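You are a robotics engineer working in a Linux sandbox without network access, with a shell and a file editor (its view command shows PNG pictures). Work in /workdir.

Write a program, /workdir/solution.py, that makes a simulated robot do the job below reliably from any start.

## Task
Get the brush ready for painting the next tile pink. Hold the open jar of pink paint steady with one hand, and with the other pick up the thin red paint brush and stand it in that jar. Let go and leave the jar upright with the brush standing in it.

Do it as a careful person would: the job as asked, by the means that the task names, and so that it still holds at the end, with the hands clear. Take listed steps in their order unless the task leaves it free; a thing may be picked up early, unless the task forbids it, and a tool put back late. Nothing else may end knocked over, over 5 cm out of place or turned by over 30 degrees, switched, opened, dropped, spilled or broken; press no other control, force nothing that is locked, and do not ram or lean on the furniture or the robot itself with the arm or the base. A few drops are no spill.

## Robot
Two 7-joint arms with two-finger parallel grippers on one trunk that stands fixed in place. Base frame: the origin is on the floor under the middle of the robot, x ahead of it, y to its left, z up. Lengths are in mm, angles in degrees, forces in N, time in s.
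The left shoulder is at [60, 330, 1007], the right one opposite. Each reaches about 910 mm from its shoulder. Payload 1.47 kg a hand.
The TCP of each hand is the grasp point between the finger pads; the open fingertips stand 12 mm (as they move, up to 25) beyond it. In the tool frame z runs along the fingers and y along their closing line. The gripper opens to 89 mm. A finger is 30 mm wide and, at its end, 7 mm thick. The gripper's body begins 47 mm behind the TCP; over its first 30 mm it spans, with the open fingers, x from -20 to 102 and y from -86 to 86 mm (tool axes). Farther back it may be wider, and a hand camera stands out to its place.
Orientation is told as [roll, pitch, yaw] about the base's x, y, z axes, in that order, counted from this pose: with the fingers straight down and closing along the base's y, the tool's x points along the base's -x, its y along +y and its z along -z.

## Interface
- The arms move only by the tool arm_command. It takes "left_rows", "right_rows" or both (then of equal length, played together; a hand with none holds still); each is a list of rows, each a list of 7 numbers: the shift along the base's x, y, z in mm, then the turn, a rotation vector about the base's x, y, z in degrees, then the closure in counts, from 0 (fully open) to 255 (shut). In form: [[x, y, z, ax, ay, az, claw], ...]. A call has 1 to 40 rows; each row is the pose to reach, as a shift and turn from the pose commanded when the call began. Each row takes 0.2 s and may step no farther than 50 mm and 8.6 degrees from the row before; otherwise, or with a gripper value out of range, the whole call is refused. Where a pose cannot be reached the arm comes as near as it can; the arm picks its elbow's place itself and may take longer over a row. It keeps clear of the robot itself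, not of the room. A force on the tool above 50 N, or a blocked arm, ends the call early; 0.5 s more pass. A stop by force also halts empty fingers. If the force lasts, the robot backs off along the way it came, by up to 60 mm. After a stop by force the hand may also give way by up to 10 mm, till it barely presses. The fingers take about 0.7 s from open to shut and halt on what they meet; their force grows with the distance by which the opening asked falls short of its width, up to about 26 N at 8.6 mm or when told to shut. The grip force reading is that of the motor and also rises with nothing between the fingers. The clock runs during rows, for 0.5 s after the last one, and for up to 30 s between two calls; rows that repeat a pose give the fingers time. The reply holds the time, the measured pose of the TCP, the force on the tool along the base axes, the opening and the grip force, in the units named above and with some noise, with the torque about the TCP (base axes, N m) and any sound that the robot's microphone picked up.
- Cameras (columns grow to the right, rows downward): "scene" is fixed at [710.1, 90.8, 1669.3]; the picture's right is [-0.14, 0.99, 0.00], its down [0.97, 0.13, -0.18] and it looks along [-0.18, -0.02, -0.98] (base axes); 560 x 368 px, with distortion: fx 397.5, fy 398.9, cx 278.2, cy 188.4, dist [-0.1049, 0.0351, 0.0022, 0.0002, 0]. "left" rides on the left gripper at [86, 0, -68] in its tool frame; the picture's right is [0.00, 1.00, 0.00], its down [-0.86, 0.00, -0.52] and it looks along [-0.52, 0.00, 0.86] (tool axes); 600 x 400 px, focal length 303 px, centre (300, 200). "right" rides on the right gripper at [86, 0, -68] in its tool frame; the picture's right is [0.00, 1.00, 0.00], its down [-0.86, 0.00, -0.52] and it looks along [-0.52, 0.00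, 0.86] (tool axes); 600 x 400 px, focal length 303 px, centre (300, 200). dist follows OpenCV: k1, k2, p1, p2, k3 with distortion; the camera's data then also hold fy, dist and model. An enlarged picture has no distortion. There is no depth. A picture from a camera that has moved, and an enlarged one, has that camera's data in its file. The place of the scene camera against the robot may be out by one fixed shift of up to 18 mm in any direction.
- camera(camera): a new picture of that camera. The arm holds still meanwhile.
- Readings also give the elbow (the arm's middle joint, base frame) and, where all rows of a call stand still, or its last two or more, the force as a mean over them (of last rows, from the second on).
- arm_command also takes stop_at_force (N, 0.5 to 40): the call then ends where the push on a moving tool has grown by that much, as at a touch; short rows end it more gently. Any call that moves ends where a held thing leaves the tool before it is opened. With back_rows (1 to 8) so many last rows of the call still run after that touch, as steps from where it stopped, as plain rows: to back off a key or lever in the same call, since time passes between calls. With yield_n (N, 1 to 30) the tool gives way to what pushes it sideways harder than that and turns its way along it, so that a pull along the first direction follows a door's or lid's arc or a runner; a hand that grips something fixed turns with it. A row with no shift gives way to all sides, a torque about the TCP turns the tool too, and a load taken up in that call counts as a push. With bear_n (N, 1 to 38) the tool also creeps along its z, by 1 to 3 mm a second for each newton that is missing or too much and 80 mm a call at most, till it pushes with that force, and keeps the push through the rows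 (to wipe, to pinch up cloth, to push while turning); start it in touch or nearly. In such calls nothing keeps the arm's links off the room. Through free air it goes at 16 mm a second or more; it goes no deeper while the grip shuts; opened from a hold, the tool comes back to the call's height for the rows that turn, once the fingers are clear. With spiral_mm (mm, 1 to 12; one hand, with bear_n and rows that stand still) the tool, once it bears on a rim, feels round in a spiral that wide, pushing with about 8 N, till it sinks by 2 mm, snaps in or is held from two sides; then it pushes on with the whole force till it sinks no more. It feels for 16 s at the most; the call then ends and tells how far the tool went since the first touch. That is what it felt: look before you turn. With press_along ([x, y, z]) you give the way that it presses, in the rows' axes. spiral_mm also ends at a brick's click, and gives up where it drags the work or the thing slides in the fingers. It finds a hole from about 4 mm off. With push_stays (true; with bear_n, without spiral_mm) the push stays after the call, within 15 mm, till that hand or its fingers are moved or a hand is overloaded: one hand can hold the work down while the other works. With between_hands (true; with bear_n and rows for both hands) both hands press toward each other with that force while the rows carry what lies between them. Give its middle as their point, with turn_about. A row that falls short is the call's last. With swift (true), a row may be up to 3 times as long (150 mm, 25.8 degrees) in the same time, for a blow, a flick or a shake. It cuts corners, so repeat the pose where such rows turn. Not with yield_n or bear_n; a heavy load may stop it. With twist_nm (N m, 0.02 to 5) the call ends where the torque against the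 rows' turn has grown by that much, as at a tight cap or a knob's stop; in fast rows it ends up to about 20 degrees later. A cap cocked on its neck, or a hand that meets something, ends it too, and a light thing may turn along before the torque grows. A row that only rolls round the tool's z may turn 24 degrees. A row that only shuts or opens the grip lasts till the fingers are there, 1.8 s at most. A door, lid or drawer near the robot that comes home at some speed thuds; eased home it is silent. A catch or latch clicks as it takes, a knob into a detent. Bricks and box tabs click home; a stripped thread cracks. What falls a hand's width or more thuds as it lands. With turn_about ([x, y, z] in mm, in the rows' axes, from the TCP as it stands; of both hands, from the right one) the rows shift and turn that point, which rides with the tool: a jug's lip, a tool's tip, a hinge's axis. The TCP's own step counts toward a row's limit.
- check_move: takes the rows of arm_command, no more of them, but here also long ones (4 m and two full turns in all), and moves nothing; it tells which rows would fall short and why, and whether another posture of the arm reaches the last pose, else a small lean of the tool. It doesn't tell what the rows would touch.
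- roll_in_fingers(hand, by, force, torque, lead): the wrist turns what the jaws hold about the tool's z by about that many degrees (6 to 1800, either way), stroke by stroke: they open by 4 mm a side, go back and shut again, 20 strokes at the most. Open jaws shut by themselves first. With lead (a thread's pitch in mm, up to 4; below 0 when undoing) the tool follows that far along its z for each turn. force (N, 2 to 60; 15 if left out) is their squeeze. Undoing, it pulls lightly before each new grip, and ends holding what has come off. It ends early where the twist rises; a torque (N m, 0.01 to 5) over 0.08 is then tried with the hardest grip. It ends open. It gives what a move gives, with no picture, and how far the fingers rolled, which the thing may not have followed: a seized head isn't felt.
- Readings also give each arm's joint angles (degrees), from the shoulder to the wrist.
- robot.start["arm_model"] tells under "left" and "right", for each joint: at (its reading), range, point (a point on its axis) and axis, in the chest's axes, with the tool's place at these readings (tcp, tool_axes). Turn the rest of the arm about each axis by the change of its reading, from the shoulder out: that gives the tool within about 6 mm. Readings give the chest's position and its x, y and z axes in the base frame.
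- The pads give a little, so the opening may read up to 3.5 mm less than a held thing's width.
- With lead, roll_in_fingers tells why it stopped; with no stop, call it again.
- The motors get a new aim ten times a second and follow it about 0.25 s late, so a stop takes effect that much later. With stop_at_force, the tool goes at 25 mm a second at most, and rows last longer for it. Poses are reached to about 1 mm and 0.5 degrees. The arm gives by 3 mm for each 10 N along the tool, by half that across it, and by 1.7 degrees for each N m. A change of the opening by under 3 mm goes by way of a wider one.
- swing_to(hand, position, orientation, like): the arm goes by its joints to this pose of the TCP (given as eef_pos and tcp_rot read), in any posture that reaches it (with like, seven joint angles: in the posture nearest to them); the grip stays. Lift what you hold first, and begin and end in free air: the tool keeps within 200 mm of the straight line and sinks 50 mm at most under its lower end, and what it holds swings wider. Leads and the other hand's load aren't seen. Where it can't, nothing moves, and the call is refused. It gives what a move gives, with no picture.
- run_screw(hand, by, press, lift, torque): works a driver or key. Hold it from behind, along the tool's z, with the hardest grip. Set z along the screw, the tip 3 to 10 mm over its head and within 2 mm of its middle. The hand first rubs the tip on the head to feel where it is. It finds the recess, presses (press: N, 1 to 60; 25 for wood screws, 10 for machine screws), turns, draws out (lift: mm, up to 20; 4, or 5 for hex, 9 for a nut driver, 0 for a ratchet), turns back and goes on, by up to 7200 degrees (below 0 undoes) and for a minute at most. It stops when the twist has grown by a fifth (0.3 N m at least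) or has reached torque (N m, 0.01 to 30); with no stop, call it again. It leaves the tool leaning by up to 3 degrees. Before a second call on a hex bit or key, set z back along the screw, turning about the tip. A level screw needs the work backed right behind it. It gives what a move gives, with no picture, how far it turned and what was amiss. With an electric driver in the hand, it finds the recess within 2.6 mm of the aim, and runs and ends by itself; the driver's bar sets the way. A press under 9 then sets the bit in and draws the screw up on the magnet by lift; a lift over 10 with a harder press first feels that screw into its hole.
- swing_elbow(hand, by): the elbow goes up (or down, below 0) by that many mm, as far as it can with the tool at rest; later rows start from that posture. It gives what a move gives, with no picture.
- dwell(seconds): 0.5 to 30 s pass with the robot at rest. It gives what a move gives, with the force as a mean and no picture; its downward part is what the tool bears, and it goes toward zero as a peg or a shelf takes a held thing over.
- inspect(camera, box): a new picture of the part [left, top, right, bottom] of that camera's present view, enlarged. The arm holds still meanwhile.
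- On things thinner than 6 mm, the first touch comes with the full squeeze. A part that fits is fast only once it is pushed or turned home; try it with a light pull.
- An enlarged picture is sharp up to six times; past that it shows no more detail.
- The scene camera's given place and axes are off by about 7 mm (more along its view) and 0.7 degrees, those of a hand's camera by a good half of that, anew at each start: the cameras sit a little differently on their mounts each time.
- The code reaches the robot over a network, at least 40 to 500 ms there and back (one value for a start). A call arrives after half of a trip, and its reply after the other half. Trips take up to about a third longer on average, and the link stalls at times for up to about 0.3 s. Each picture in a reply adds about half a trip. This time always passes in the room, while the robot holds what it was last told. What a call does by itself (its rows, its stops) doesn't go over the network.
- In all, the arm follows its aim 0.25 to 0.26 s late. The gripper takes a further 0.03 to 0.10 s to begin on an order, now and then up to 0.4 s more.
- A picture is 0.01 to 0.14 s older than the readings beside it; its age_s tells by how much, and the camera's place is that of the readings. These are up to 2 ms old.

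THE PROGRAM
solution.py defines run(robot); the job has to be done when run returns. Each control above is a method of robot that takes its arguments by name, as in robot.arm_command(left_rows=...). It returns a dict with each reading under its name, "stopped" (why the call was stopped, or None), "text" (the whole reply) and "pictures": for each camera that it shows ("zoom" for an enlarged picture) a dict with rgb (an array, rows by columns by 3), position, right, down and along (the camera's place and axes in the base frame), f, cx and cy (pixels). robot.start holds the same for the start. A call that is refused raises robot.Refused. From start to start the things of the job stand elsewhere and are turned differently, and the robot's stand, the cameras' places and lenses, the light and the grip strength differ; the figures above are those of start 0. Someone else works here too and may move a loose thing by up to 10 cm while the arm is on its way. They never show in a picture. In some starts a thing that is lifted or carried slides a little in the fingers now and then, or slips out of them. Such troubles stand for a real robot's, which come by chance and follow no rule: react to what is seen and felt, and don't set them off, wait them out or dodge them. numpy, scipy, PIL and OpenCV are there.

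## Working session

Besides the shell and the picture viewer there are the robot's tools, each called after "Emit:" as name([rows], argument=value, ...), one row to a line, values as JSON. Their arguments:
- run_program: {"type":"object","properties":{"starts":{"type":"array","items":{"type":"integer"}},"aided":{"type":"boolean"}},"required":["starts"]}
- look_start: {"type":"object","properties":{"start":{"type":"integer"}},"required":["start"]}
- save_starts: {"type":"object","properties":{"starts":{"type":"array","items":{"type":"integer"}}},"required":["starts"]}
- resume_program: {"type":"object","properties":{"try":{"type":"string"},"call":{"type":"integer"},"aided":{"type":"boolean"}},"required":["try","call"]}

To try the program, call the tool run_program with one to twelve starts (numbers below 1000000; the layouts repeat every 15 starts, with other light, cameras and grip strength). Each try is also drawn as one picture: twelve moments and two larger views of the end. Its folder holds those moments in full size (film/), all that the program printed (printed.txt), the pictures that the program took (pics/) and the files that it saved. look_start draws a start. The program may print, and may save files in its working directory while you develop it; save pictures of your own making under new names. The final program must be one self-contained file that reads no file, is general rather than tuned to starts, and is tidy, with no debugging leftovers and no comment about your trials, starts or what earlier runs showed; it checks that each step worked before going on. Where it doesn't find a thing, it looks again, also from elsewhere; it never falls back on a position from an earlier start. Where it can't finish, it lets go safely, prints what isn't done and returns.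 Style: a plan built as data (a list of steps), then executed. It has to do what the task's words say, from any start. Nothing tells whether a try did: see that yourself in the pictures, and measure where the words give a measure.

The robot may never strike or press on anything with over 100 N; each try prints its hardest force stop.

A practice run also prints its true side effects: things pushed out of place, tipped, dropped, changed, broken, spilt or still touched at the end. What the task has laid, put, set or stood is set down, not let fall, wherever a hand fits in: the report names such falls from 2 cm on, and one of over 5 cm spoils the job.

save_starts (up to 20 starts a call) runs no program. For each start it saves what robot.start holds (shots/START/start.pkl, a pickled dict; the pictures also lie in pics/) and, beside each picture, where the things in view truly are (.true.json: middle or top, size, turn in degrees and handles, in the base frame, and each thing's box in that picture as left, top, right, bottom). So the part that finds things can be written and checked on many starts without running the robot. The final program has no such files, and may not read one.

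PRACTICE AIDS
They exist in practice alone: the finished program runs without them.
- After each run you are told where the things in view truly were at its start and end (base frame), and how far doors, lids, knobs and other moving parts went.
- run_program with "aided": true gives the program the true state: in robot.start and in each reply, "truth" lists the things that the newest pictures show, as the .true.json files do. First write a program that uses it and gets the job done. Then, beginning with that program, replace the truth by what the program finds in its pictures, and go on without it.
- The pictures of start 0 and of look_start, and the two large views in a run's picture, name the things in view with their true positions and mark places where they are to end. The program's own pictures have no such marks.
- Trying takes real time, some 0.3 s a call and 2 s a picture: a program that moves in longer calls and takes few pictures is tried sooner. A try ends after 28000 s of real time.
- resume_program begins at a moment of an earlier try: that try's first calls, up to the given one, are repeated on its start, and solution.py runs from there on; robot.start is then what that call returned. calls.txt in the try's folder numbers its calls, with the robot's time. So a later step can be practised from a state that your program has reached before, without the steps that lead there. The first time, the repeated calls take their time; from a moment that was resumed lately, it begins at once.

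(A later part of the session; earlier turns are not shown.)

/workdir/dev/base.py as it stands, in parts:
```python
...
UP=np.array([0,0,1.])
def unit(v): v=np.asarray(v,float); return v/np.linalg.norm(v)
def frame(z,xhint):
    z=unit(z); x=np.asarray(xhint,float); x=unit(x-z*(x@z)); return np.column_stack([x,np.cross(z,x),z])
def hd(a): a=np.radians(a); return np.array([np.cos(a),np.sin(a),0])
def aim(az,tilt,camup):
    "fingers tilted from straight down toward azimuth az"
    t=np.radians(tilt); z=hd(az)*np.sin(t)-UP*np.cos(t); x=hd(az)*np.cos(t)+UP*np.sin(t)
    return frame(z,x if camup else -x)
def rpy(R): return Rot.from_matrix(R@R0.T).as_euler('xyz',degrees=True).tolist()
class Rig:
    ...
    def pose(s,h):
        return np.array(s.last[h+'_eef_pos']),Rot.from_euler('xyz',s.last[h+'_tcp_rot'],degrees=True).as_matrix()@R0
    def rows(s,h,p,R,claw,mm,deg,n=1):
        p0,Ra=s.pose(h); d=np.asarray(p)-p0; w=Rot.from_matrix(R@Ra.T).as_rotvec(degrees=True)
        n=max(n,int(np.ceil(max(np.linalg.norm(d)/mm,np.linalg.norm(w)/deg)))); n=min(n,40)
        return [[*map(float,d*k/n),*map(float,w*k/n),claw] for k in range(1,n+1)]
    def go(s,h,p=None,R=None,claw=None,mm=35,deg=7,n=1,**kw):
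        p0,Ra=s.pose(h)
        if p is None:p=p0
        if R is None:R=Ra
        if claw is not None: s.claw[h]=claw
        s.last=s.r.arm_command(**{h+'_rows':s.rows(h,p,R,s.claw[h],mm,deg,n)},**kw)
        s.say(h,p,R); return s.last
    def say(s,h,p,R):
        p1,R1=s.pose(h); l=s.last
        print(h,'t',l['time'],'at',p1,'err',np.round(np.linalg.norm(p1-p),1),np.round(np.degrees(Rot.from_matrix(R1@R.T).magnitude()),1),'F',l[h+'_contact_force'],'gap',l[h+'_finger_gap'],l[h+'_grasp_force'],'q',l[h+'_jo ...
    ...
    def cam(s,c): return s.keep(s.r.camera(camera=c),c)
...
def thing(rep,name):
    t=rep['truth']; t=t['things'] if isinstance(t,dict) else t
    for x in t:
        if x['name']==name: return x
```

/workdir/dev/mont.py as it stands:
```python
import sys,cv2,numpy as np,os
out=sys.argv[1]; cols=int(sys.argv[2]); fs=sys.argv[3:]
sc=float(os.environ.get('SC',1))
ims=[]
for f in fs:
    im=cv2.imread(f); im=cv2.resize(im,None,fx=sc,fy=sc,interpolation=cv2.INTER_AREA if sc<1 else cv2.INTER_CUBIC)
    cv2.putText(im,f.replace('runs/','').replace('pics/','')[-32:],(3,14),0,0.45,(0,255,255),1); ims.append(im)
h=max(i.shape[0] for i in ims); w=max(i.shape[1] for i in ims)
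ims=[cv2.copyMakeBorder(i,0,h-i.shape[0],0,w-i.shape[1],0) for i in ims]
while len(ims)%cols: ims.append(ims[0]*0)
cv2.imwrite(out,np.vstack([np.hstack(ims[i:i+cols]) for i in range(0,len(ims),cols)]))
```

View /workdir/v/a.png

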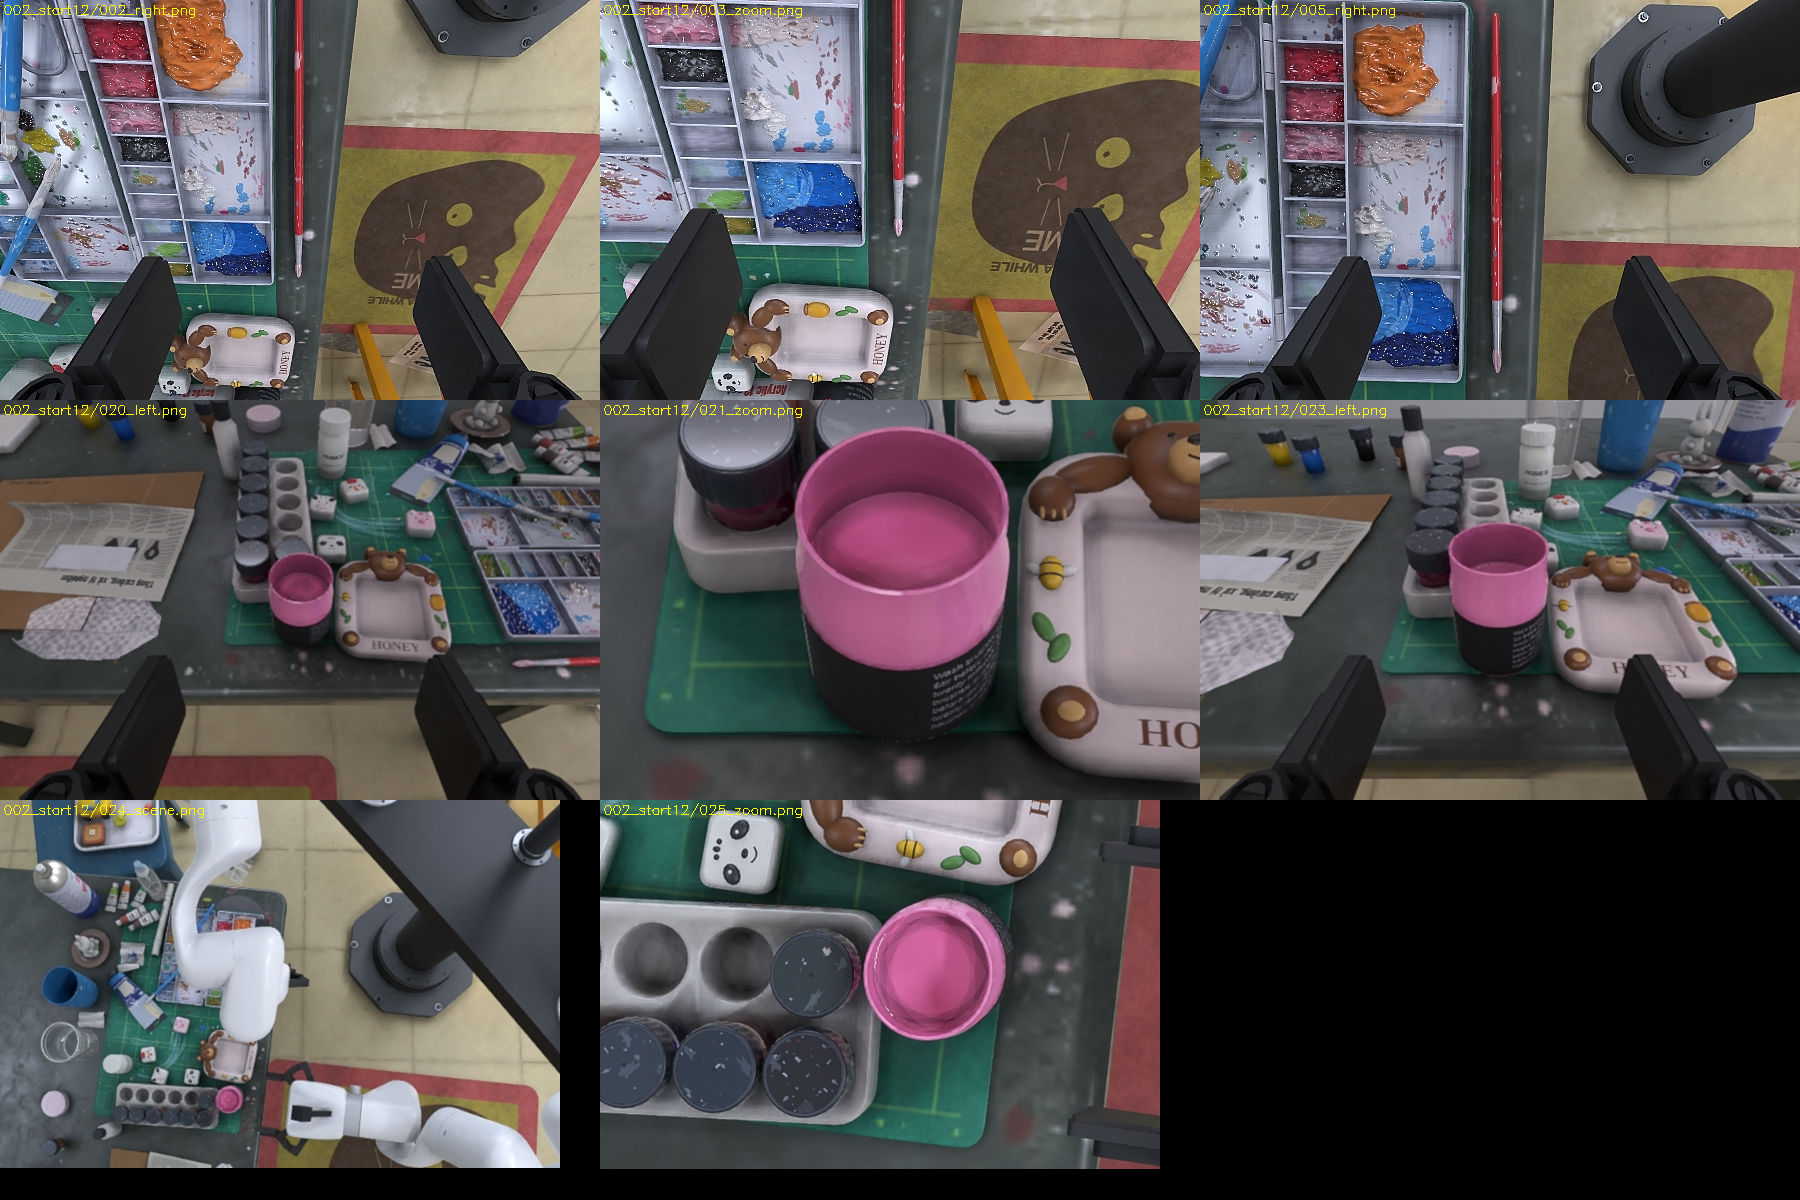

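View /workdir/runs/002_start12/film.png

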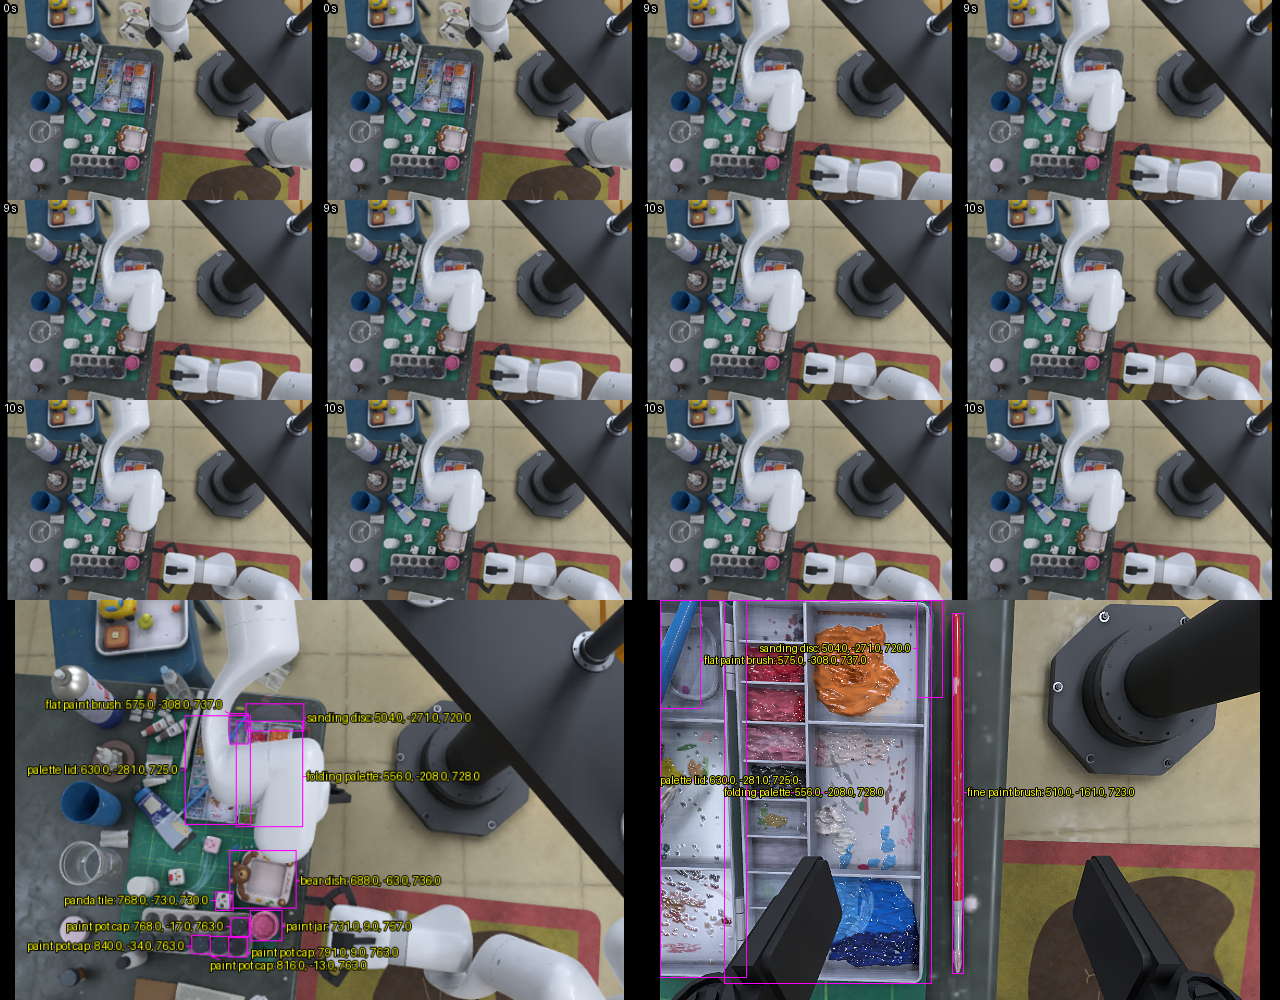

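```bash
cd /workdir; cat > dev/kin.py <<'EOF'
import sys; sys.path.insert(0,'dev')
from base import *
from scipy.optimize import least_squares
st=pickle.load(open('shots/0/start.pkl','rb'))
def fk(h,q):
    m=st['arm_model'][h]; R=np.eye(3); t=np.zeros(3); pts=[]
    for a,p,ax,qq in zip(m['at'],m['point'],m['axis'],q):
        p=np.array(p); pts.append(R@p+t)
        Q=cv2.Rodrigues(unit(ax)*np.radians(qq-a))[0]
        t=t+R@(p-Q@p); R=R@Q
    c=np.array([0,0,1007.])
    return R@np.array(m['tcp'])+t+c,R@np.array(m['tool_axes']).T,np.array(pts)+c
def ik(h,p,R,q0,w=0.02):
    lo,hi=np.array(st['arm_model'][h]['range']).T
    def f(q):
        a,b,_=fk(h,q); return np.r_[a-p,300*cv2.Rodrigues(b@R.T)[0].ravel(),w*(q-q0)*np.array([0,0,1,0,0,0,0])]
    s=least_squares(f,q0,bounds=(lo+3,hi-3),max_nfev=60); return s.x,np.linalg.norm(s.fun[:6])
if __name__=='__main__':
    np.set_printoptions(precision=0,suppress=True,linewidth=200)
    for J in [(731,9),(783,194),(841,157),(833,173),(900,230)]:
        print('JAR',J)
        for az in (-60,-45,-30,-15):
            for tilt in (70,85):
                q,e=ik('left',np.array([*J,770.]),aim(az,tilt,True),np.array([0,50,0,100,-30,-50,0.]))
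                print('  L',az,tilt,q,round(e),fk('left',q)[2][4])
        rad=np.degrees(np.arctan2(J[1]+330,J[0]-60))
        for alpha in (45,55,65):
          for dl in (0,25):
            for roll in (-30,30):
                th=np.radians(25); b=hd(rad+dl)*np.sin(th)-UP*np.cos(th)
                tip=np.array([*J,723.])+hd(rad+dl)*15; p=tip-b*150
                n=Rot.from_rotvec(b*np.radians(roll)).apply(unit(UP-b*(UP@b)))
                a=np.radians(alpha); z=b*np.cos(a)+n*np.sin(a); R=frame(z,b)
                p=p-R@np.array([-12,0,21.])
                best=min((ik('right',p,R,np.array([30,60,0,60,0,-20,s*150.])) for s in(1,-1)),key=lambda r:r[1])
                print('  R',alpha,dl,roll,best[0],round(best[1]),'wrist',fk('right',best[0])[2][4],'cam',p+R@[102,0,-60])
EOF
python3 dev/kin.py
```

```text
JAR (731, 9)
  L -60 70 [  5.  85.   5.  47. -85. -47.  51.] 0 [658. 254. 809.]
  L -60 85 [  3. 102.  21.  28. -89. -52.  45.] 5 [646. 252. 740.]
  L -45 70 [ 10.  71.   5.  82. -42. -46.  15.] 0 [563. 204. 785.]
  L -45 85 [ 11.  84.   6.  70. -38. -60.  11.] 0 [563. 198. 717.]
  L -30 70 [ 22.  67.   1.  92.  -9. -49.   3.] 0 [510. 141. 783.]
  L -30 85 [ 16.  80.  12.  80. -13. -63.  -7.] 0 [508. 127. 716.]
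  L -15 70 [ 35.  68.  -5.  90.  22. -47.  -5.] 0 [480.  70. 783.]
  L -15 85 [ 27.  81.   7.  76.  16. -65. -13.] 0 [483.  58. 718.]
  R 45 0 -30 [  16.   50.   -7.  104.  -50.  -52. -167.] 0 wrist [ 534. -247.  887.] cam [ 631. -119.  787.]
  R 45 0 30 [ 36.  50.   9. 103.  50. -53. 166.] 0 wrist [408.   4. 888.] cam [569.   4. 787.]
  R 45 25 -30 [   5.   85.  -11.   27.  -95.  -68. -118.] 1 wrist [ 703. -299.  933.] cam [ 694. -149.  787.]
  R 45 25 30 [  29.   45.   -9.  116.  -11.  -49. -156.] 0 wrist [ 462. -176.  881.] cam [586. -64. 787.]
  R 55 0 -30 [  21.   59.  -15.   98.  -44.  -67. -166.] 0 wrist [ 543. -254.  840.] cam [ 643. -109.  768.]
  R 55 0 30 [  60.   59.  -20.  102.   52.  -51. -172.] 0 wrist [407. -14. 833.] cam [584.   8. 768.]
  R 55 25 -30 [   3.   89.   -5.   27.  -90.  -71. -126.] 10 wrist [ 695. -309.  879.] cam [ 701. -135.  768.]
  R 55 25 30 [  32.   53.  -10.  112.   -3.  -63. -158.] 0 wrist [ 456. -165.  833.] cam [598. -54. 768.]
  R 65 0 -30 [  15.   67.   -7.   90.  -44.  -74. -172.] 0 wrist [ 551. -249.  790.] cam [656. -97. 752.]
  R 65 0 30 [  60.   69.  -21.   93.   57.  -60. -172.] 0 wrist [416.  -4. 785.] cam [601.  12. 752.]
  R 65 25 -30 [   1.   94.    5.   27.  -90.  -73. -133.] 25 wrist [ 683. -308.  830.] cam [ 708. -119.  752.]
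  R 65 25 30 [  28.   62.   -3.  105.    2.  -74. -166.] 0 wrist [ 454. -143.  785.] cam [612. -43. 752.]
JAR (783, 194)
  L -60 70 [ -8.  93.  -7.  27. -90. -60.  65.] 35 [677. 429. 834.]
  L -60 85 [-12. 100.  10.  27. -90. -62.  52.] 46 [654. 427. 766.]
  L -45 70 [-10.  81.   5.  55. -81. -48.  45.] 0 [644. 409. 804.]
  L -45 85 [ -8. 100.   3.  31. -70. -58.  44.] 0 [643. 409. 737.]
  L -30 70 [ -3.  69.   3.  85. -41. -48.  15.] 0 [571. 340. 786.]
  L -30 85 [ -0.  82.  -1.  72. -34. -64.  15.] 0 [574. 337. 718.]
  L -15 70 [  7.  66.   1.  94.  -9. -50.   2.] 0 [535. 263. 783.]
  L -15 85 [  7.  79.   1.  82.  -8. -66.   2.] 0 [540. 261. 716.]
  R 45 0 -30 [ -2.  81.  57.  72. -33.  -6. 132.] 0 wrist [565. -48. 893.] cam [705.  52. 787.]
  R 45 0 30 [  74.   81.  -57.   72.   33.   -6. -132.] 0 wrist [485.  62. 893.] cam [624. 164. 787.]
  R 45 25 -30 [12. 84. 42. 31. 31. 47. 74.] 0 wrist [658. -89. 954.] cam [772.  32. 787.]
  R 45 25 30 [  32.   64.   -1.   74.  -15.  -27. -155.] 0 wrist [548. -32. 882.] cam [651.  99. 787.]
  R 55 0 -30 [ -6.  96.  75.  72. -33.  -6. 110.] 0 wrist [557. -43. 866.] cam [715.  63. 768.]
  R 55 0 30 [  78.   96.  -75.   72.   33.   -6. -110.] 0 wrist [488.  53. 866.] cam [637. 170. 768.]
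  R 55 25 -30 [11. 96. 76. 23.  3. 51. 73.] 5 wrist [ 661. -105.  912.] cam [776.  47. 768.]
  R 55 25 30 [ 21.  74.  27.  70.  -1. -38. 167.] 0 wrist [513.  16. 840.] cam [661. 111. 768.]
  R 65 0 -30 [  14.   96.   33.   30.  -90.  -37. -150.] 27 wrist [ 635. -104.  814.] cam [726.  78. 752.]
  R 65 0 30 [ 58.  96. -33.  30.  90. -37. 150.] 27 wrist [454. 146. 814.] cam [655. 176. 752.]
  R 65 25 -30 [  14.   91.   12.   27.  -90.  -55. -134.] 121 wrist [ 664. -153.  853.] cam [780.  64. 752.]
  R 65 25 30 [  38.   82.   -6.   58.    3.  -47. -164.] 0 wrist [535.  -2. 785.] cam [674. 123. 752.]
JAR (841, 157)
  L -60 70 [ -4.  92.  -3.  28. -90. -51.  64.] 75 [684. 383. 841.]
  L -60 85 [ -8.  98.  15.  28. -90. -53.  51.] 84 [665. 382. 779.]
  L -45 70 [ -5.  93.   5.  29. -90. -40.  63.] 29 [682. 368. 828.]
  L -45 85 [ -9. 101.  28.  29. -90. -43.  41.] 38 [655. 358. 753.]
  L -30 70 [ -6.  81.  14.  62. -51. -32.  19.] 0 [631. 307. 787.]
  L -30 85 [ -2.  99.  14.  37. -50. -44.  21.] 0 [637. 307. 721.]
  L -15 70 [  8.  75.   5.  74.  -6. -38.  -2.] 0 [591. 222. 783.]
  L -15 85 [  9.  89.   5.  57.  -7. -51.  -1.] 0 [597. 221. 716.]
  R 45 0 -30 [  1.  81.  58.  63.   0.  -2. 102.] 0 wrist [593. -45. 921.] cam [753.  21. 787.]
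  R 45 0 30 [  63.   81.  -58.   63.   -0.   -2. -102.] 0 wrist [550.  23. 921.] cam [680. 138. 787.]
  R 45 25 -30 [ 9. 92. 66. 23.  1. 46. 83.] 21 wrist [ 672. -123.  943.] cam [819.  -4. 787.]
  R 45 25 30 [  27.   71.    0.   62.  -19.  -21. -152.] 0 wrist [593. -56. 883.] cam [703.  72. 787.]
  R 55 0 -30 [-3. 92. 77. 62. 12. -2. 70.] 0 wrist [596. -48. 916.] cam [764.  31. 768.]
  R 55 0 30 [ 67.  94. -78.  62.  -0.  -2. -80.] 0 wrist [546.  26. 903.] cam [694. 143. 768.]
  R 55 25 -30 [ 8. 96. 78. 23.  1. 48. 74.] 27 wrist [ 672. -135.  914.] cam [824.  10. 768.]
  R 55 25 30 [  30.   78.   -1.   56.   -5.  -32. -163.] 0 wrist [579. -35. 833.] cam [714.  82. 768.]
  R 65 0 -30 [  10.   96.   38.   31.  -90.  -33. -154.] 48 wrist [ 645. -128.  817.] cam [776.  45. 752.]
  R 65 0 30 [ 54.  96. -38.  31.  90. -33. 154.] 48 wrist [498. 107. 817.] cam [712. 148. 752.]
  R 65 25 -30 [  10.   91.   14.   28.  -90.  -52. -135.] 141 wrist [ 673. -184.  855.] cam [829.  28. 752.]
  R 65 25 30 [  32.   93.   -2.   36.    3.  -36. -168.] 0 wrist [578. -17. 785.] cam [728.  94. 752.]
JAR (833, 173)
  L -60 70 [ -5.  92.  -4.  28. -90. -53.  64.] 70 [683. 399. 840.]
  L -60 85 [-10.  99.  13.  27. -90. -55.  51.] 80 [663. 398. 778.]
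  L -45 70 [ -6.  93.   4.  29. -90. -43.  64.] 24 [680. 385. 828.]
  L -45 85 [-11. 101.  26.  28. -90. -45.  43.] 33 [654. 375. 752.]
  L -30 70 [ -3.  79.   6.  64. -49. -37.  24.] 0 [627. 328. 789.]
  L -30 85 [ -4.  95.  12.  46. -47. -48.  18.] 0 [627. 320. 720.]
  L -15 70 [  8.  73.   3.  78.  -8. -40.   1.] 0 [584. 242. 783.]
  L -15 85 [  7.  87.   5.  62.  -9. -54.  -0.] 0 [589. 238. 716.]
  R 45 0 -30 [ 6. 77. 54. 60. 29. -0. 79.] 0 wrist [589. -21. 948.] cam [748.  35. 787.]
  R 45 0 30 [ 62.  80. -57.  62. -10.  -1. -94.] 0 wrist [549.  30. 930.] cam [672. 151. 787.]
  R 45 25 -30 [11. 92. 66. 23.  1. 46. 83.] 22 wrist [ 667. -110.  943.] cam [814.  12. 787.]
  R 45 25 30 [  28.   71.    1.   61.  -19.  -20. -152.] 0 wrist [589. -44. 883.] cam [697.  85. 787.]
  R 55 0 -30 [-2. 94. 78. 61.  1. -2. 80.] 0 wrist [590. -38. 904.] cam [758.  46. 768.]
  R 55 0 30 [ 68.  95. -78.  61.   6.  -1. -86.] 0 wrist [539.  37. 896.] cam [686. 156. 768.]
  R 55 25 -30 [ 9. 96. 78. 23.  1. 47. 74.] 29 wrist [ 668. -122.  914.] cam [819.  26. 768.]
  R 55 25 30 [  32.   79.   -4.   55.   -5.  -31. -160.] 0 wrist [577. -28. 833.] cam [707.  96. 768.]
  R 65 0 -30 [  11.   96.   39.   31.  -90.  -32. -155.] 49 wrist [ 640. -116.  817.] cam [770.  60. 752.]
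  R 65 0 30 [ 55.  96. -39.  31.  90. -32. 155.] 49 wrist [491. 114. 817.] cam [704. 161. 752.]
  R 65 25 -30 [  11.   91.   14.   28.  -90.  -52. -135.] 142 wrist [ 670. -171.  856.] cam [824.  44. 752.]
  R 65 25 30 [  33.   94.   -4.   34.    4.  -35. -167.] 0 wrist [574.  -7. 785.] cam [721. 108. 752.]
JAR (900, 230)
  L -60 70 [ -9.  91.  -2.  28. -90. -49.  63.] 126 [680. 432. 849.]
  L -60 85 [-13.  97.  14.  28. -90. -51.  52.] 135 [664. 431. 795.]
  L -45 70 [-10.  92.   6.  30. -90. -39.  61.] 80 [678. 417. 835.]
  L -45 85 [-14.  99.  27.  29. -90. -41.  43.] 88 [659. 408. 773.]
  L -30 70 [-23.  96.  70.  56.   1.  -3. -83.] 0 [659. 282. 846.]
  L -30 85 [-17. 105.  55.  35. -90. -26.  18.] 44 [648. 355. 742.]
  L -15 70 [ -4.  88.  14.  47. -30. -24.   9.] 0 [654. 308. 784.]
  L -15 85 [-12. 115.  88.  38. -59. -21. -42.] 7 [640. 245. 741.]
  R 45 0 -30 [ 22.  92.  55.  23.   0.  15. 104.] 49 wrist [613.  -2. 921.] cam [816.  91. 787.]
  R 45 0 30 [  45.   92.  -55.   23.   -0.   15. -104.] 49 wrist [576.  54. 921.] cam [740. 206. 787.]
  R 45 25 -30 [14. 92. 66. 23.  0. 37. 84.] 98 wrist [652. -73. 942.] cam [883.  69. 787.]
  R 45 25 30 [ 31.  90.  13.  23.   8.   1. 172.] 48 wrist [594.  21. 895.] cam [765. 140. 787.]
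  R 55 0 -30 [20. 97. 78. 23.  0. 14. 82.] 50 wrist [613.  -5. 907.] cam [827. 102. 768.]
  R 55 0 30 [ 47.  97. -78.  23.  -0.  14. -82.] 50 wrist [572.  55. 907.] cam [754. 212. 768.]
  R 55 25 -30 [13. 96. 78. 23.  0. 39. 76.] 103 wrist [653. -82. 919.] cam [888.  83. 768.]
  R 55 25 30 [ 30.  94.  23.  23.   2. -11. 167.] 56 wrist [581.  28. 861.] cam [775. 151. 768.]
  R 65 0 -30 [ 19. 102.  99.  23.   0.  17.  63.] 55 wrist [615. -15. 892.] cam [838. 116. 752.]
  R 65 0 30 [ 48. 102. -99.  23.  -0.  17. -63.] 55 wrist [565.  61. 892.] cam [771. 217. 752.]
  R 65 25 -30 [ 12. 100.  90.  23.   0.  41.  68.] 112 wrist [652. -90. 896.] cam [892. 100. 752.]
  R 65 25 30 [  34.  106. -169.   23.    0.   -7.    1.] 55 wrist [607.  12. 934.] cam [788. 164. 752.]
```

```bash
cd /workdir; cat > dev/e2.py <<'EOF'
def tr(g,rep=None):
    rep=rep or g.last
    print('   TRUE',thing(rep,'paint jar'),thing(rep,'fine paint brush'))
def run(robot):
    g=Rig(robot)
    def hold(h): g.last=robot.dwell(seconds=0.5)
    def swing(h,p,R,like):
        g.last=robot.swing_to(hand=h,position=list(map(float,p)),orientation=rpy(R),like=like); g.say(h,p,R)
    J=np.array(thing(robot.start,'paint jar')['centre']); B=np.array(thing(robot.start,'fine paint brush')['centre'])
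    R=aim(-35,80,True); p=J-R[:,2]*120+UP*60
    swing('left',p+UP*80,R,[0,60,0,100,-30,-50,0]); g.cam('left')
    g.go('left',p,R); hold('left'); r=g.cam('left'); J=np.array(thing(r,'paint jar')['centre'])
    G=J+UP*14
    g.go('left',G-R[:,2]*70,R); hold('left'); r=g.cam('left'); J=np.array(thing(r,'paint jar')['centre']); G=J+UP*14
    g.go('left',G-R[:,2]*5,R,mm=15); hold('left'); g.cam('left')
    for c in (80,100,115,130,145):
        g.go('left',claw=c); 
    tr(g,g.cam('left'))
    R=aim(47,45,True)
    grip=np.array([-12.5,0,22.])
    P=B-hd(47)*45
    swing('right',P-R@grip+UP*100,R,[30,30,0,100,0,0,0]); r=g.cam('right'); tr(g,r)
    B=np.array(thing(r,'fine paint brush')['centre']); P=B-hd(47)*45+hd(137)*1
    for c in (100,180,255,210): g.go('right',claw=c)
    g.go('right',P-R@grip+UP*20,R); hold('right'); g.cam('right')
    g.go('right',P-R@grip-UP*6,R,mm=2,stop_at_force=3); hold('right'); g.say('right',P,R); tr(g,g.cam('right'))
    g.go('right',g.pose('right')[0]+UP*1.0,R); hold('right')
    g.go('right',claw=255); tr(g,g.cam('right'))
    g.go('right',g.pose('right')[0]+UP*40,R,mm=10); hold('right'); tr(g,g.cam('right')); g.cam('left')
    rad=np.degrees(np.arctan2(J[1]+330,J[0]-60))+20
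    th=np.radians(24); b=hd(rad)*np.sin(th)-UP*np.cos(th)
    tip=np.array([*J[:2],723.])+hd(rad)*15
    n=Rot.from_rotvec(b*np.radians(25)).apply(unit(UP-b*(UP@b)))
    a=np.radians(45); z=b*np.cos(a)+n*np.sin(a); R2=frame(z,b)
    p2=tip-b*147-R2@grip
    p1=g.pose('right')[0]; top=p2-b*100
    w=Rot.from_matrix(R2@R.T).as_rotvec(degrees=True); print('turn',w,w@R[:,2])
    mid=p1*0.7+top*0.3; mid[2]=top[2]
    g.go('right',p1+UP*40,R)
    print(robot.check_move(right_rows=g.rows('right',mid,R2,255,35,7))['text'])
    g.go('right',mid,R2); hold('right'); tr(g,g.cam('right')); g.cam('scene')
    print(robot.check_move(right_rows=g.rows('right',top,R2,255,35,7))['text'])
    g.go('right',top,R2,mm=20); hold('right'); tr(g,g.cam('right')); g.cam('left'); g.cam('scene')
    print(robot.check_move(right_rows=g.rows('right',p2,R2,255,10,7))['text'])
    g.go('right',p2-b*50,R2,mm=5,stop_at_force=2); hold('right'); tr(g,g.cam('left'))
    g.go('right',p2-b*5,R2,mm=3,stop_at_force=2); hold('right'); tr(g,g.cam('left')); g.cam('right'); g.cam('scene')
    g.go('right',claw=200); hold('right'); tr(g,g.cam('left'))
    g.go('right',g.pose('right')[0]-R2[:,2]*90,R2,mm=10); hold('right'); tr(g,g.cam('right'))
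    g.go('left',claw=0); p,R=g.pose('left'); g.go('left',p-R[:,2]*100,mm=15); hold('left'); tr(g,g.cam('left'))
EOF
cat dev/base.py dev/e2.py > solution.py
```

```text
(no output)
```

Emit:
run_program(starts=[1], aided=true)

```text
start 1: the program ran to its end; ended at 82 s after 68 calls; force stops 0; side effects: none; picture: runs/003_start1/film.png
truly, at the start (base frame, mm): paint jar middle [779.0, 120.0, 754.0], turned -119.0 degrees; fine paint brush middle [545.0, -126.0, 723.0], turned -43.0 degrees; sanding disc middle [540.0, -235.0, 720.0], turned -135.0 degrees; folding palette middle [592.0, -172.0, 728.0], turned -135.0 degrees; spray bottle button middle [629.0, -399.0, 861.0], slid to -0.0 (shut 0.0, open 4.0); flat paint brush middle [610.0, -273.0, 737.0], turned -70.0 degrees; spray head middle [629.0, -399.0, 788.0], turned -115.0 degrees; palette lid middle [665.0, -246.0, 725.0], turned to 180.0 degrees (shut 0.0, open 180.0); spray bottle middle [629.0, -399.0, 780.0], turned -115.0 degrees; marker middle [652.0, -344.0, 729.0], turned -48.0 degrees; round paint brush middle [717.0, -223.0, 736.0], turned 97.0 degrees; marker cap middle [706.0, -296.0, 730.0], turned -48.0 degrees; cutting mat middle [746.0, -159.0, 721.0], turned -135.0 degrees; paint tube middle [690.0, -362.0, 729.0], turned -98.0 degrees; bear dish middle [724.0, -27.0, 736.0], turned -139.0 degrees; piglet tile middle [759.0, -133.0, 730.0], turned -143.0 degrees
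truly, at the end (base frame, mm): paint jar middle [780.0, 120.0, 754.0], turned -119.0 degrees; fine paint brush middle [762.0, 97.0, 813.0], turned 124.0 degrees; bear dish middle [724.0, -27.0, 736.0], turned -139.0 degrees; paint pot cap middle [803.0, 18.0, 763.0], turned 19.0 degrees; paint pot cap middle [826.0, 44.0, 763.0], turned 10.0 degrees; paint pot middle [826.0, 44.0, 746.0], turned 10.0 degrees; paint pot middle [803.0, 18.0, 746.0], turned 19.0 degrees; bubble wrap middle [897.0, 180.0, 724.0], its own corners [[921.0, 230.0, 739.0], [857.0, 154.0, 735.0], [876.0, 131.0, 738.0], [939.0, 206.0, 735.0]], 90% lying open; paint pot cap middle [851.0, 23.0, 763.0], turned 1.0 degrees; panda tile middle [804.0, -38.0, 730.0], turned -137.0 degrees; piglet tile middle [759.0, -134.0, 730.0], turned -143.0 degrees; paint pot cap middle [876.0, 1.0, 763.0], turned -8.0 degrees; paint pot middle [876.0, 1.0, 746.0], turned -8.0 degrees; cutting mat middle [746.0, -159.0, 721.0], turned -135.0 degrees; folding palette middle [592.0, -172.0, 728.0], turned -135.0 degrees; paint pot rack middle [876.0, -23.0, 733.0], turned -131.0 degrees
truly, parts that move: spray bottle button slides from 0 (shut) to 4 (open) mm: -0 at the start, -0 to -0 on the way, -0 at the end; palette lid turns from 0 (shut) to 180 (open) degrees: 180 at the start, 180 to 180 on the way, 180 at the end
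 [720.0, 789.0]} {'name': 'fine paint brush', 'centre': [739.0, 68.0, 908.0], 'size': [6.0, 6.0, 203.0], 'yaw': 127.0, 'tilt': 155, 'foot_top_z': [814.0, 1001.0]}
every row is in reach
right t 61.8 at [717.5  57.4 901.5] err 1.7 0.3 F [0.5, 0.4, -0.4] gap 5.4 18.7 q [35.4, 48.0, -11.2, 97.9, -14.4, -34.3, -151.9] stop None []
   TRUE {'name': 'paint jar', 'centre': [780.0, 120.0, 754.0], 'size': [49.0, 49.0, 69.0], 'yaw': -119.0, 'tilt': 0, 'foot_top_z': [720.0, 789.0]} {'name': 'fine paint brush', 'centre': [754.0, 85.0, 862.0], 'size': [6.0, 6.0, 203.0], 'yaw': 128.0, 'tilt': 156, 'foot_top_z': [768.0, 956.0]}
right t 67.5 at [728.9  71.6 859.4] err 1.0 0.3 F [0.7, 0.2, -0.3] gap 5.4 18.7 q [36.2, 56.4, -11.7, 90.5, -12.1, -35.0, -151.8] stop None []
   TRUE {'name': 'paint jar', 'centre': [780.0, 120.0, 754.0], 'size': [49.0, 49.0, 69.0], 'yaw': -119.0, 'tilt': 0, 'foot_top_z': [720.0, 789.0]} {'name': 'fine paint brush', 'centre': [765.0, 99.0, 819.0], 'size': [6.0, 6.0, 203.0], 'yaw': 128.0, 'tilt': 156, 'foot_top_z': [725.0, 914.0]}
right t 70.8 at [728.8  71.4 859.1] err 0.2 0.5 F [0.4, -0.2, 0.3] gap 18.6 0.1 q [35.8, 56.3, -11.3, 90.5, -12.6, -34.9, -151.4] stop None []
   TRUE {'name': 'paint jar', 'centre': [780.0, 120.0, 755.0], 'size': [49.0, 49.0, 69.0], 'yaw': -119.0, 'tilt': 0, 'foot_top_z': [720.0, 789.0]} {'name': 'fine paint brush', 'centre': [762.0, 97.0, 813.0], 'size': [6.0, 6.0, 203.0], 'yaw': 124.0, 'tilt': 151, 'foot_top_z': [723.0, 904.0]}
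right t 74.8 at [658.9  25.4 892.7] err 1.1 0.3 F [0.5, -0.3, -1.1] gap 18.6 0.0 q [40.5, 41.1, -15.6, 115.2, -11.5, -44.2, -153.5] stop None []
   TRUE {'name': 'paint jar', 'centre': [780.0, 120.0, 754.0], 'size': [49.0, 49.0, 69.0], 'yaw': -119.0, 'tilt': 0, 'foot_top_z': [720.0, 789.0]} {'name': 'fine paint brush', 'centre': [762.0, 97.0, 813.0], 'size': [6.0, 6.0, 203.0], 'yaw': 124.0, 'tilt': 151, 'foot_top_z': [723.0, 904.0]}
left t 77.8 at [773.  124.9 768. ] err 0.0 0.0 F [-0.7, 0.2, 0.9] gap 88.8 0.0 q [17.2, 81.4, -21.0, 73.1, -25.7, -64.0, 30.3] stop None []
left t 79.8 at [691.6 181.7 784.4] err 1.3 0.0 F [-1.0, 0.4, 0.0] gap 88.8 0.0 q [18.6, 70.7, -23.8, 100.8, -26.6, -80.7, 24.8] stop None []
   TRUE {'name': 'paint jar', 'centre': [780.0, 120.0, 754.0], 'size': [49.0, 49.0, 69.0], 'yaw': -119.0, 'tilt': 0, 'foot_top_z': [720.0, 789.0]} {'name': 'fine paint brush', 'centre': [762.0, 97.0, 813.0], 'size': [6.0, 6.0, 203.0], 'yaw': 124.0, 'tilt': 151, 'foot_top_z': [723.0, 904.0]}
```

```bash
cd /workdir; sed -e "s/'size': \[[^]]*\], //g; s/'name': //g; s/'//g; s/\.0\b//g" runs/003_start1/printed.txt | cut -c1-230 | head -36; ls runs/003_start1/pics/*.png | xargs -n1 basename | tr '\n' ' '; SC=0.75 python3 dev/mont.py v/a.png 4 $(ls runs/003_start1/pics/*.png | grep -v 000_ | tail -20)
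```

```text
left t 4.3 at [682.6 188.4 914.5] err 0.8 0.2 F [-0.3, 0.8, 0.2] gap 88.6 0 q [24.9, 50.1, -33.3, 114.8, -34.9, -77.1, 32.1] stop None []
left t 5.9 at [679.1 189.4 835.3] err 3.5 0.2 F [-0.4, 0, -0.7] gap 88.6 0.1 q [22.2, 62.6, -29.1, 109.3, -29, -82.2, 27.9] stop None []
left t 8.9 at [726.9 156.4 782.3] err 5.8 0.5 F [-0.2, -0.2, 0.8] gap 88.6 0 q [19.1, 74.2, -23.9, 90.4, -26.1, -74.4, 28.7] stop None []
left t 12.2 at [772.8 125.  767.7] err 3.3 0.2 F [0.2, -0.7, 0.5] gap 88.6 0 q [17.2, 81.4, -21.1, 73.2, -25.6, -64.1, 30.3] stop None []
left t 15.1 at [773.  124.8 767.9] err 0.1 0 F [0.2, 0.8, -0.4] gap 60.9 0.2 q [17.2, 81.5, -21.1, 73.1, -25.6, -64, 30.3] stop None []
left t 16.2 at [773.  124.9 767.9] err 0.1 0 F [-0.6, 0.1, -1] gap 53.9 0 q [17.2, 81.5, -21.1, 73.1, -25.6, -64, 30.3] stop None []
left t 17.3 at [773.  124.9 767.9] err 0 0 F [-0.3, -0.4, 0.7] gap 48.8 0 q [17.2, 81.5, -21.1, 73.1, -25.6, -64, 30.3] stop None []
left t 18.5 at [773.  124.9 768. ] err 0.1 0.1 F [-0.7, -0.2, 0] gap 47.2 7.9 q [17.2, 81.5, -21, 73.1, -25.6, -64, 30.3] stop None []
left t 19.6 at [773.  124.9 768. ] err 0 0.1 F [-0.9, 0.9, 0.9] gap 47.2 20.1 q [17.2, 81.5, -21, 73.1, -25.6, -64.1, 30.3] stop None []
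   TRUE {paint jar, centre: [780, 120, 755], yaw: -119, tilt: 0, foot_top_z: [720, 789]} {fine paint brush, centre: [545, -126, 723], yaw: -43, tilt: 90, foot_top_z: [720, 727]}
right t 24.1 at [ 509.7 -164.1  847.4] err 0.3 0.4 F [0.4, -0.7, 0.3] gap 88.6 0.1 q [-28.9, 18.4, 26.5, 145.7, -66, -28.7, 17.5] stop None []
   TRUE {paint jar, centre: [780, 120, 755], yaw: -119, tilt: 0, foot_top_z: [720, 789]} {fine paint brush, centre: [545, -126, 723], yaw: -43, tilt: 90, foot_top_z: [720, 727]}
right t 25.7 at [ 509.7 -164.1  847.4] err 0 0.6 F [0.3, -0.7, 0.2] gap 54 0 q [-29.5, 18.7, 26.8, 145.2, -67.5, -28.6, 18.9] stop None []
right t 26.8 at [ 509.8 -164.1  847.4] err 0.1 0 F [0.7, -0.1, 0.3] gap 26.1 0.1 q [-29.5, 18.7, 26.8, 145.2, -67.5, -28.6, 18.9] stop None []
right t 28.1 at [ 509.7 -164.1  847.4] err 0.1 0 F [-0.2, 0, 0.1] gap 0 16.7 q [-29.5, 18.7, 26.8, 145.2, -67.5, -28.6, 18.9] stop None []
right t 29.2 at [ 509.7 -164.1  847.4] err 0 0 F [-0.7, -1.1, 1] gap 15.9 0.1 q [-29.5, 18.7, 26.8, 145.2, -67.5, -28.6, 18.9] stop None []
right t 30.8 at [ 507.5 -162.4  768.4] err 1.9 0.2 F [0.9, -1.8, 0.2] gap 15.9 0 q [-16.1, 32.8, 16.5, 146.9, -43.4, -37.6, -7.9] stop None []
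right t 35.4 at [ 509.4 -162.3  748.5] err 7.2 0.2 F [0.1, 1.2, 1.1] gap 15.3 0 q [-14.1, 37, 15, 145.5, -40.8, -39.8, -11.2] stop stopped in row 12 (right hand): the force on the tool changed by as much as was asked; the commande
right t 36.7 at [ 509.4 -162.3  748.5] err 26.2 0.2 F [-0.8, 0.6, 0.9] gap 16 0 q [-14.1, 37, 15, 145.5, -40.8, -39.7, -11.2] stop None []
   TRUE {paint jar, centre: [780, 120, 755], yaw: -119, tilt: 0, foot_top_z: [720, 789]} {fine paint brush, centre: [545, -126, 723], yaw: -43, tilt: 90, foot_top_z: [720, 727]}
right t 38.1 at [ 509.4 -162.7  749.1] err 0.6 0.2 F [-1, 0.6, -1.7] gap 15.6 0.1 q [-14.4, 36.8, 15.1, 145.4, -41.2, -39.5, -10.8] stop None []
right t 40.6 at [ 509.6 -162.6  749.5] err 0.1 0 F [-0.5, 1.5, 0.6] gap 5.4 18.9 q [-14.3, 36.8, 15.1, 145.5, -41, -39.6, -10.9] stop None []
   TRUE {paint jar, centre: [780, 120, 754], yaw: -119, tilt: 0, foot_top_z: [720, 789]} {fine paint brush, centre: [545, -125, 723], yaw: -43, tilt: 90, foot_top_z: [719, 727]}
right t 42.6 at [ 510.8 -163.   789. ] err 1.4 0.1 F [0.1, -0.3, -0.7] gap 5.4 18.7 q [-19.2, 29, 19, 146.9, -47.5, -34.6, -3.1] stop None []
   TRUE {paint jar, centre: [780, 120, 755], yaw: -119, tilt: 0, foot_top_z: [720, 789]} {fine paint brush, centre: [546, -125, 761], yaw: -43, tilt: 91, foot_top_z: [756, 767]}
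turn [-101.80301986  -89.52432885   88.36384792] -157.87381463956206
right t 45.6 at [ 510.5 -161.9  829.6] err 1.4 0.2 F [0.5, -0.6, -0.1] gap 5.4 19 q [-26.7, 21.7, 25.2, 146.4, -59.2, -29.7, 10.1] stop None []
every row is in reach
right t 51.4 at [ 568.4 -102.5  945.3] err 1 0.4 F [-0.3, -0.2, -0.2] gap 5.4 18.6 q [23.5, 16.7, -9.5, 146, -23.7, -52.4, -158.9] stop None []
   TRUE {paint jar, centre: [780, 120, 754], yaw: -119, tilt: 0, foot_top_z: [720, 789]} {fine paint brush, centre: [606, -75, 909], yaw: 127, tilt: 153, foot_top_z: [817, 1002]}
every row is in reach
right t 56.4 at [702.8  40.8 945.6] err 1.4 0.3 F [-0.4, 0.2, 0.1] gap 5.4 19 q [30.7, 38.6, -5.4, 105.3, -14.5, -32, -156.2] stop None []
   TRUE {paint jar, centre: [780, 120, 754], yaw: -119, tilt: 0, foot_top_z: [720, 789]} {fine paint brush, centre: [739, 68, 908], yaw: 127, tilt: 155, foot_top_z: [814, 1001]}
every row is in reach
right t 61.8 at [717.5  57.4 901.5] err 1.7 0.3 F [0.5, 0.4, -0.4] gap 5.4 18.7 q [35.4, 48, -11.2, 97.9, -14.4, -34.3, -151.9] stop None []
   TRUE {paint jar, centre: [780, 120, 754], yaw: -119, tilt: 0, foot_top_z: [720, 789]} {fine paint brush, centre: [754, 85, 862], yaw: 128, tilt: 156, foot_top_z: [768, 956]}
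000_left.png 000_right.png 000_scene.png 002_left.png 006_left.png 009_left.png 013_left.png 020_left.png 023_right.png 031_right.png 035_right.png 040_right.png 043_right.png 044_left.png 051_right.png 052_scene.png 056_right.png 057_left.png 058_scene.png 062_left.png 066_left.png 067_right.png 068_scene.png 071_left.png 075_right.png 080_left.png 
```

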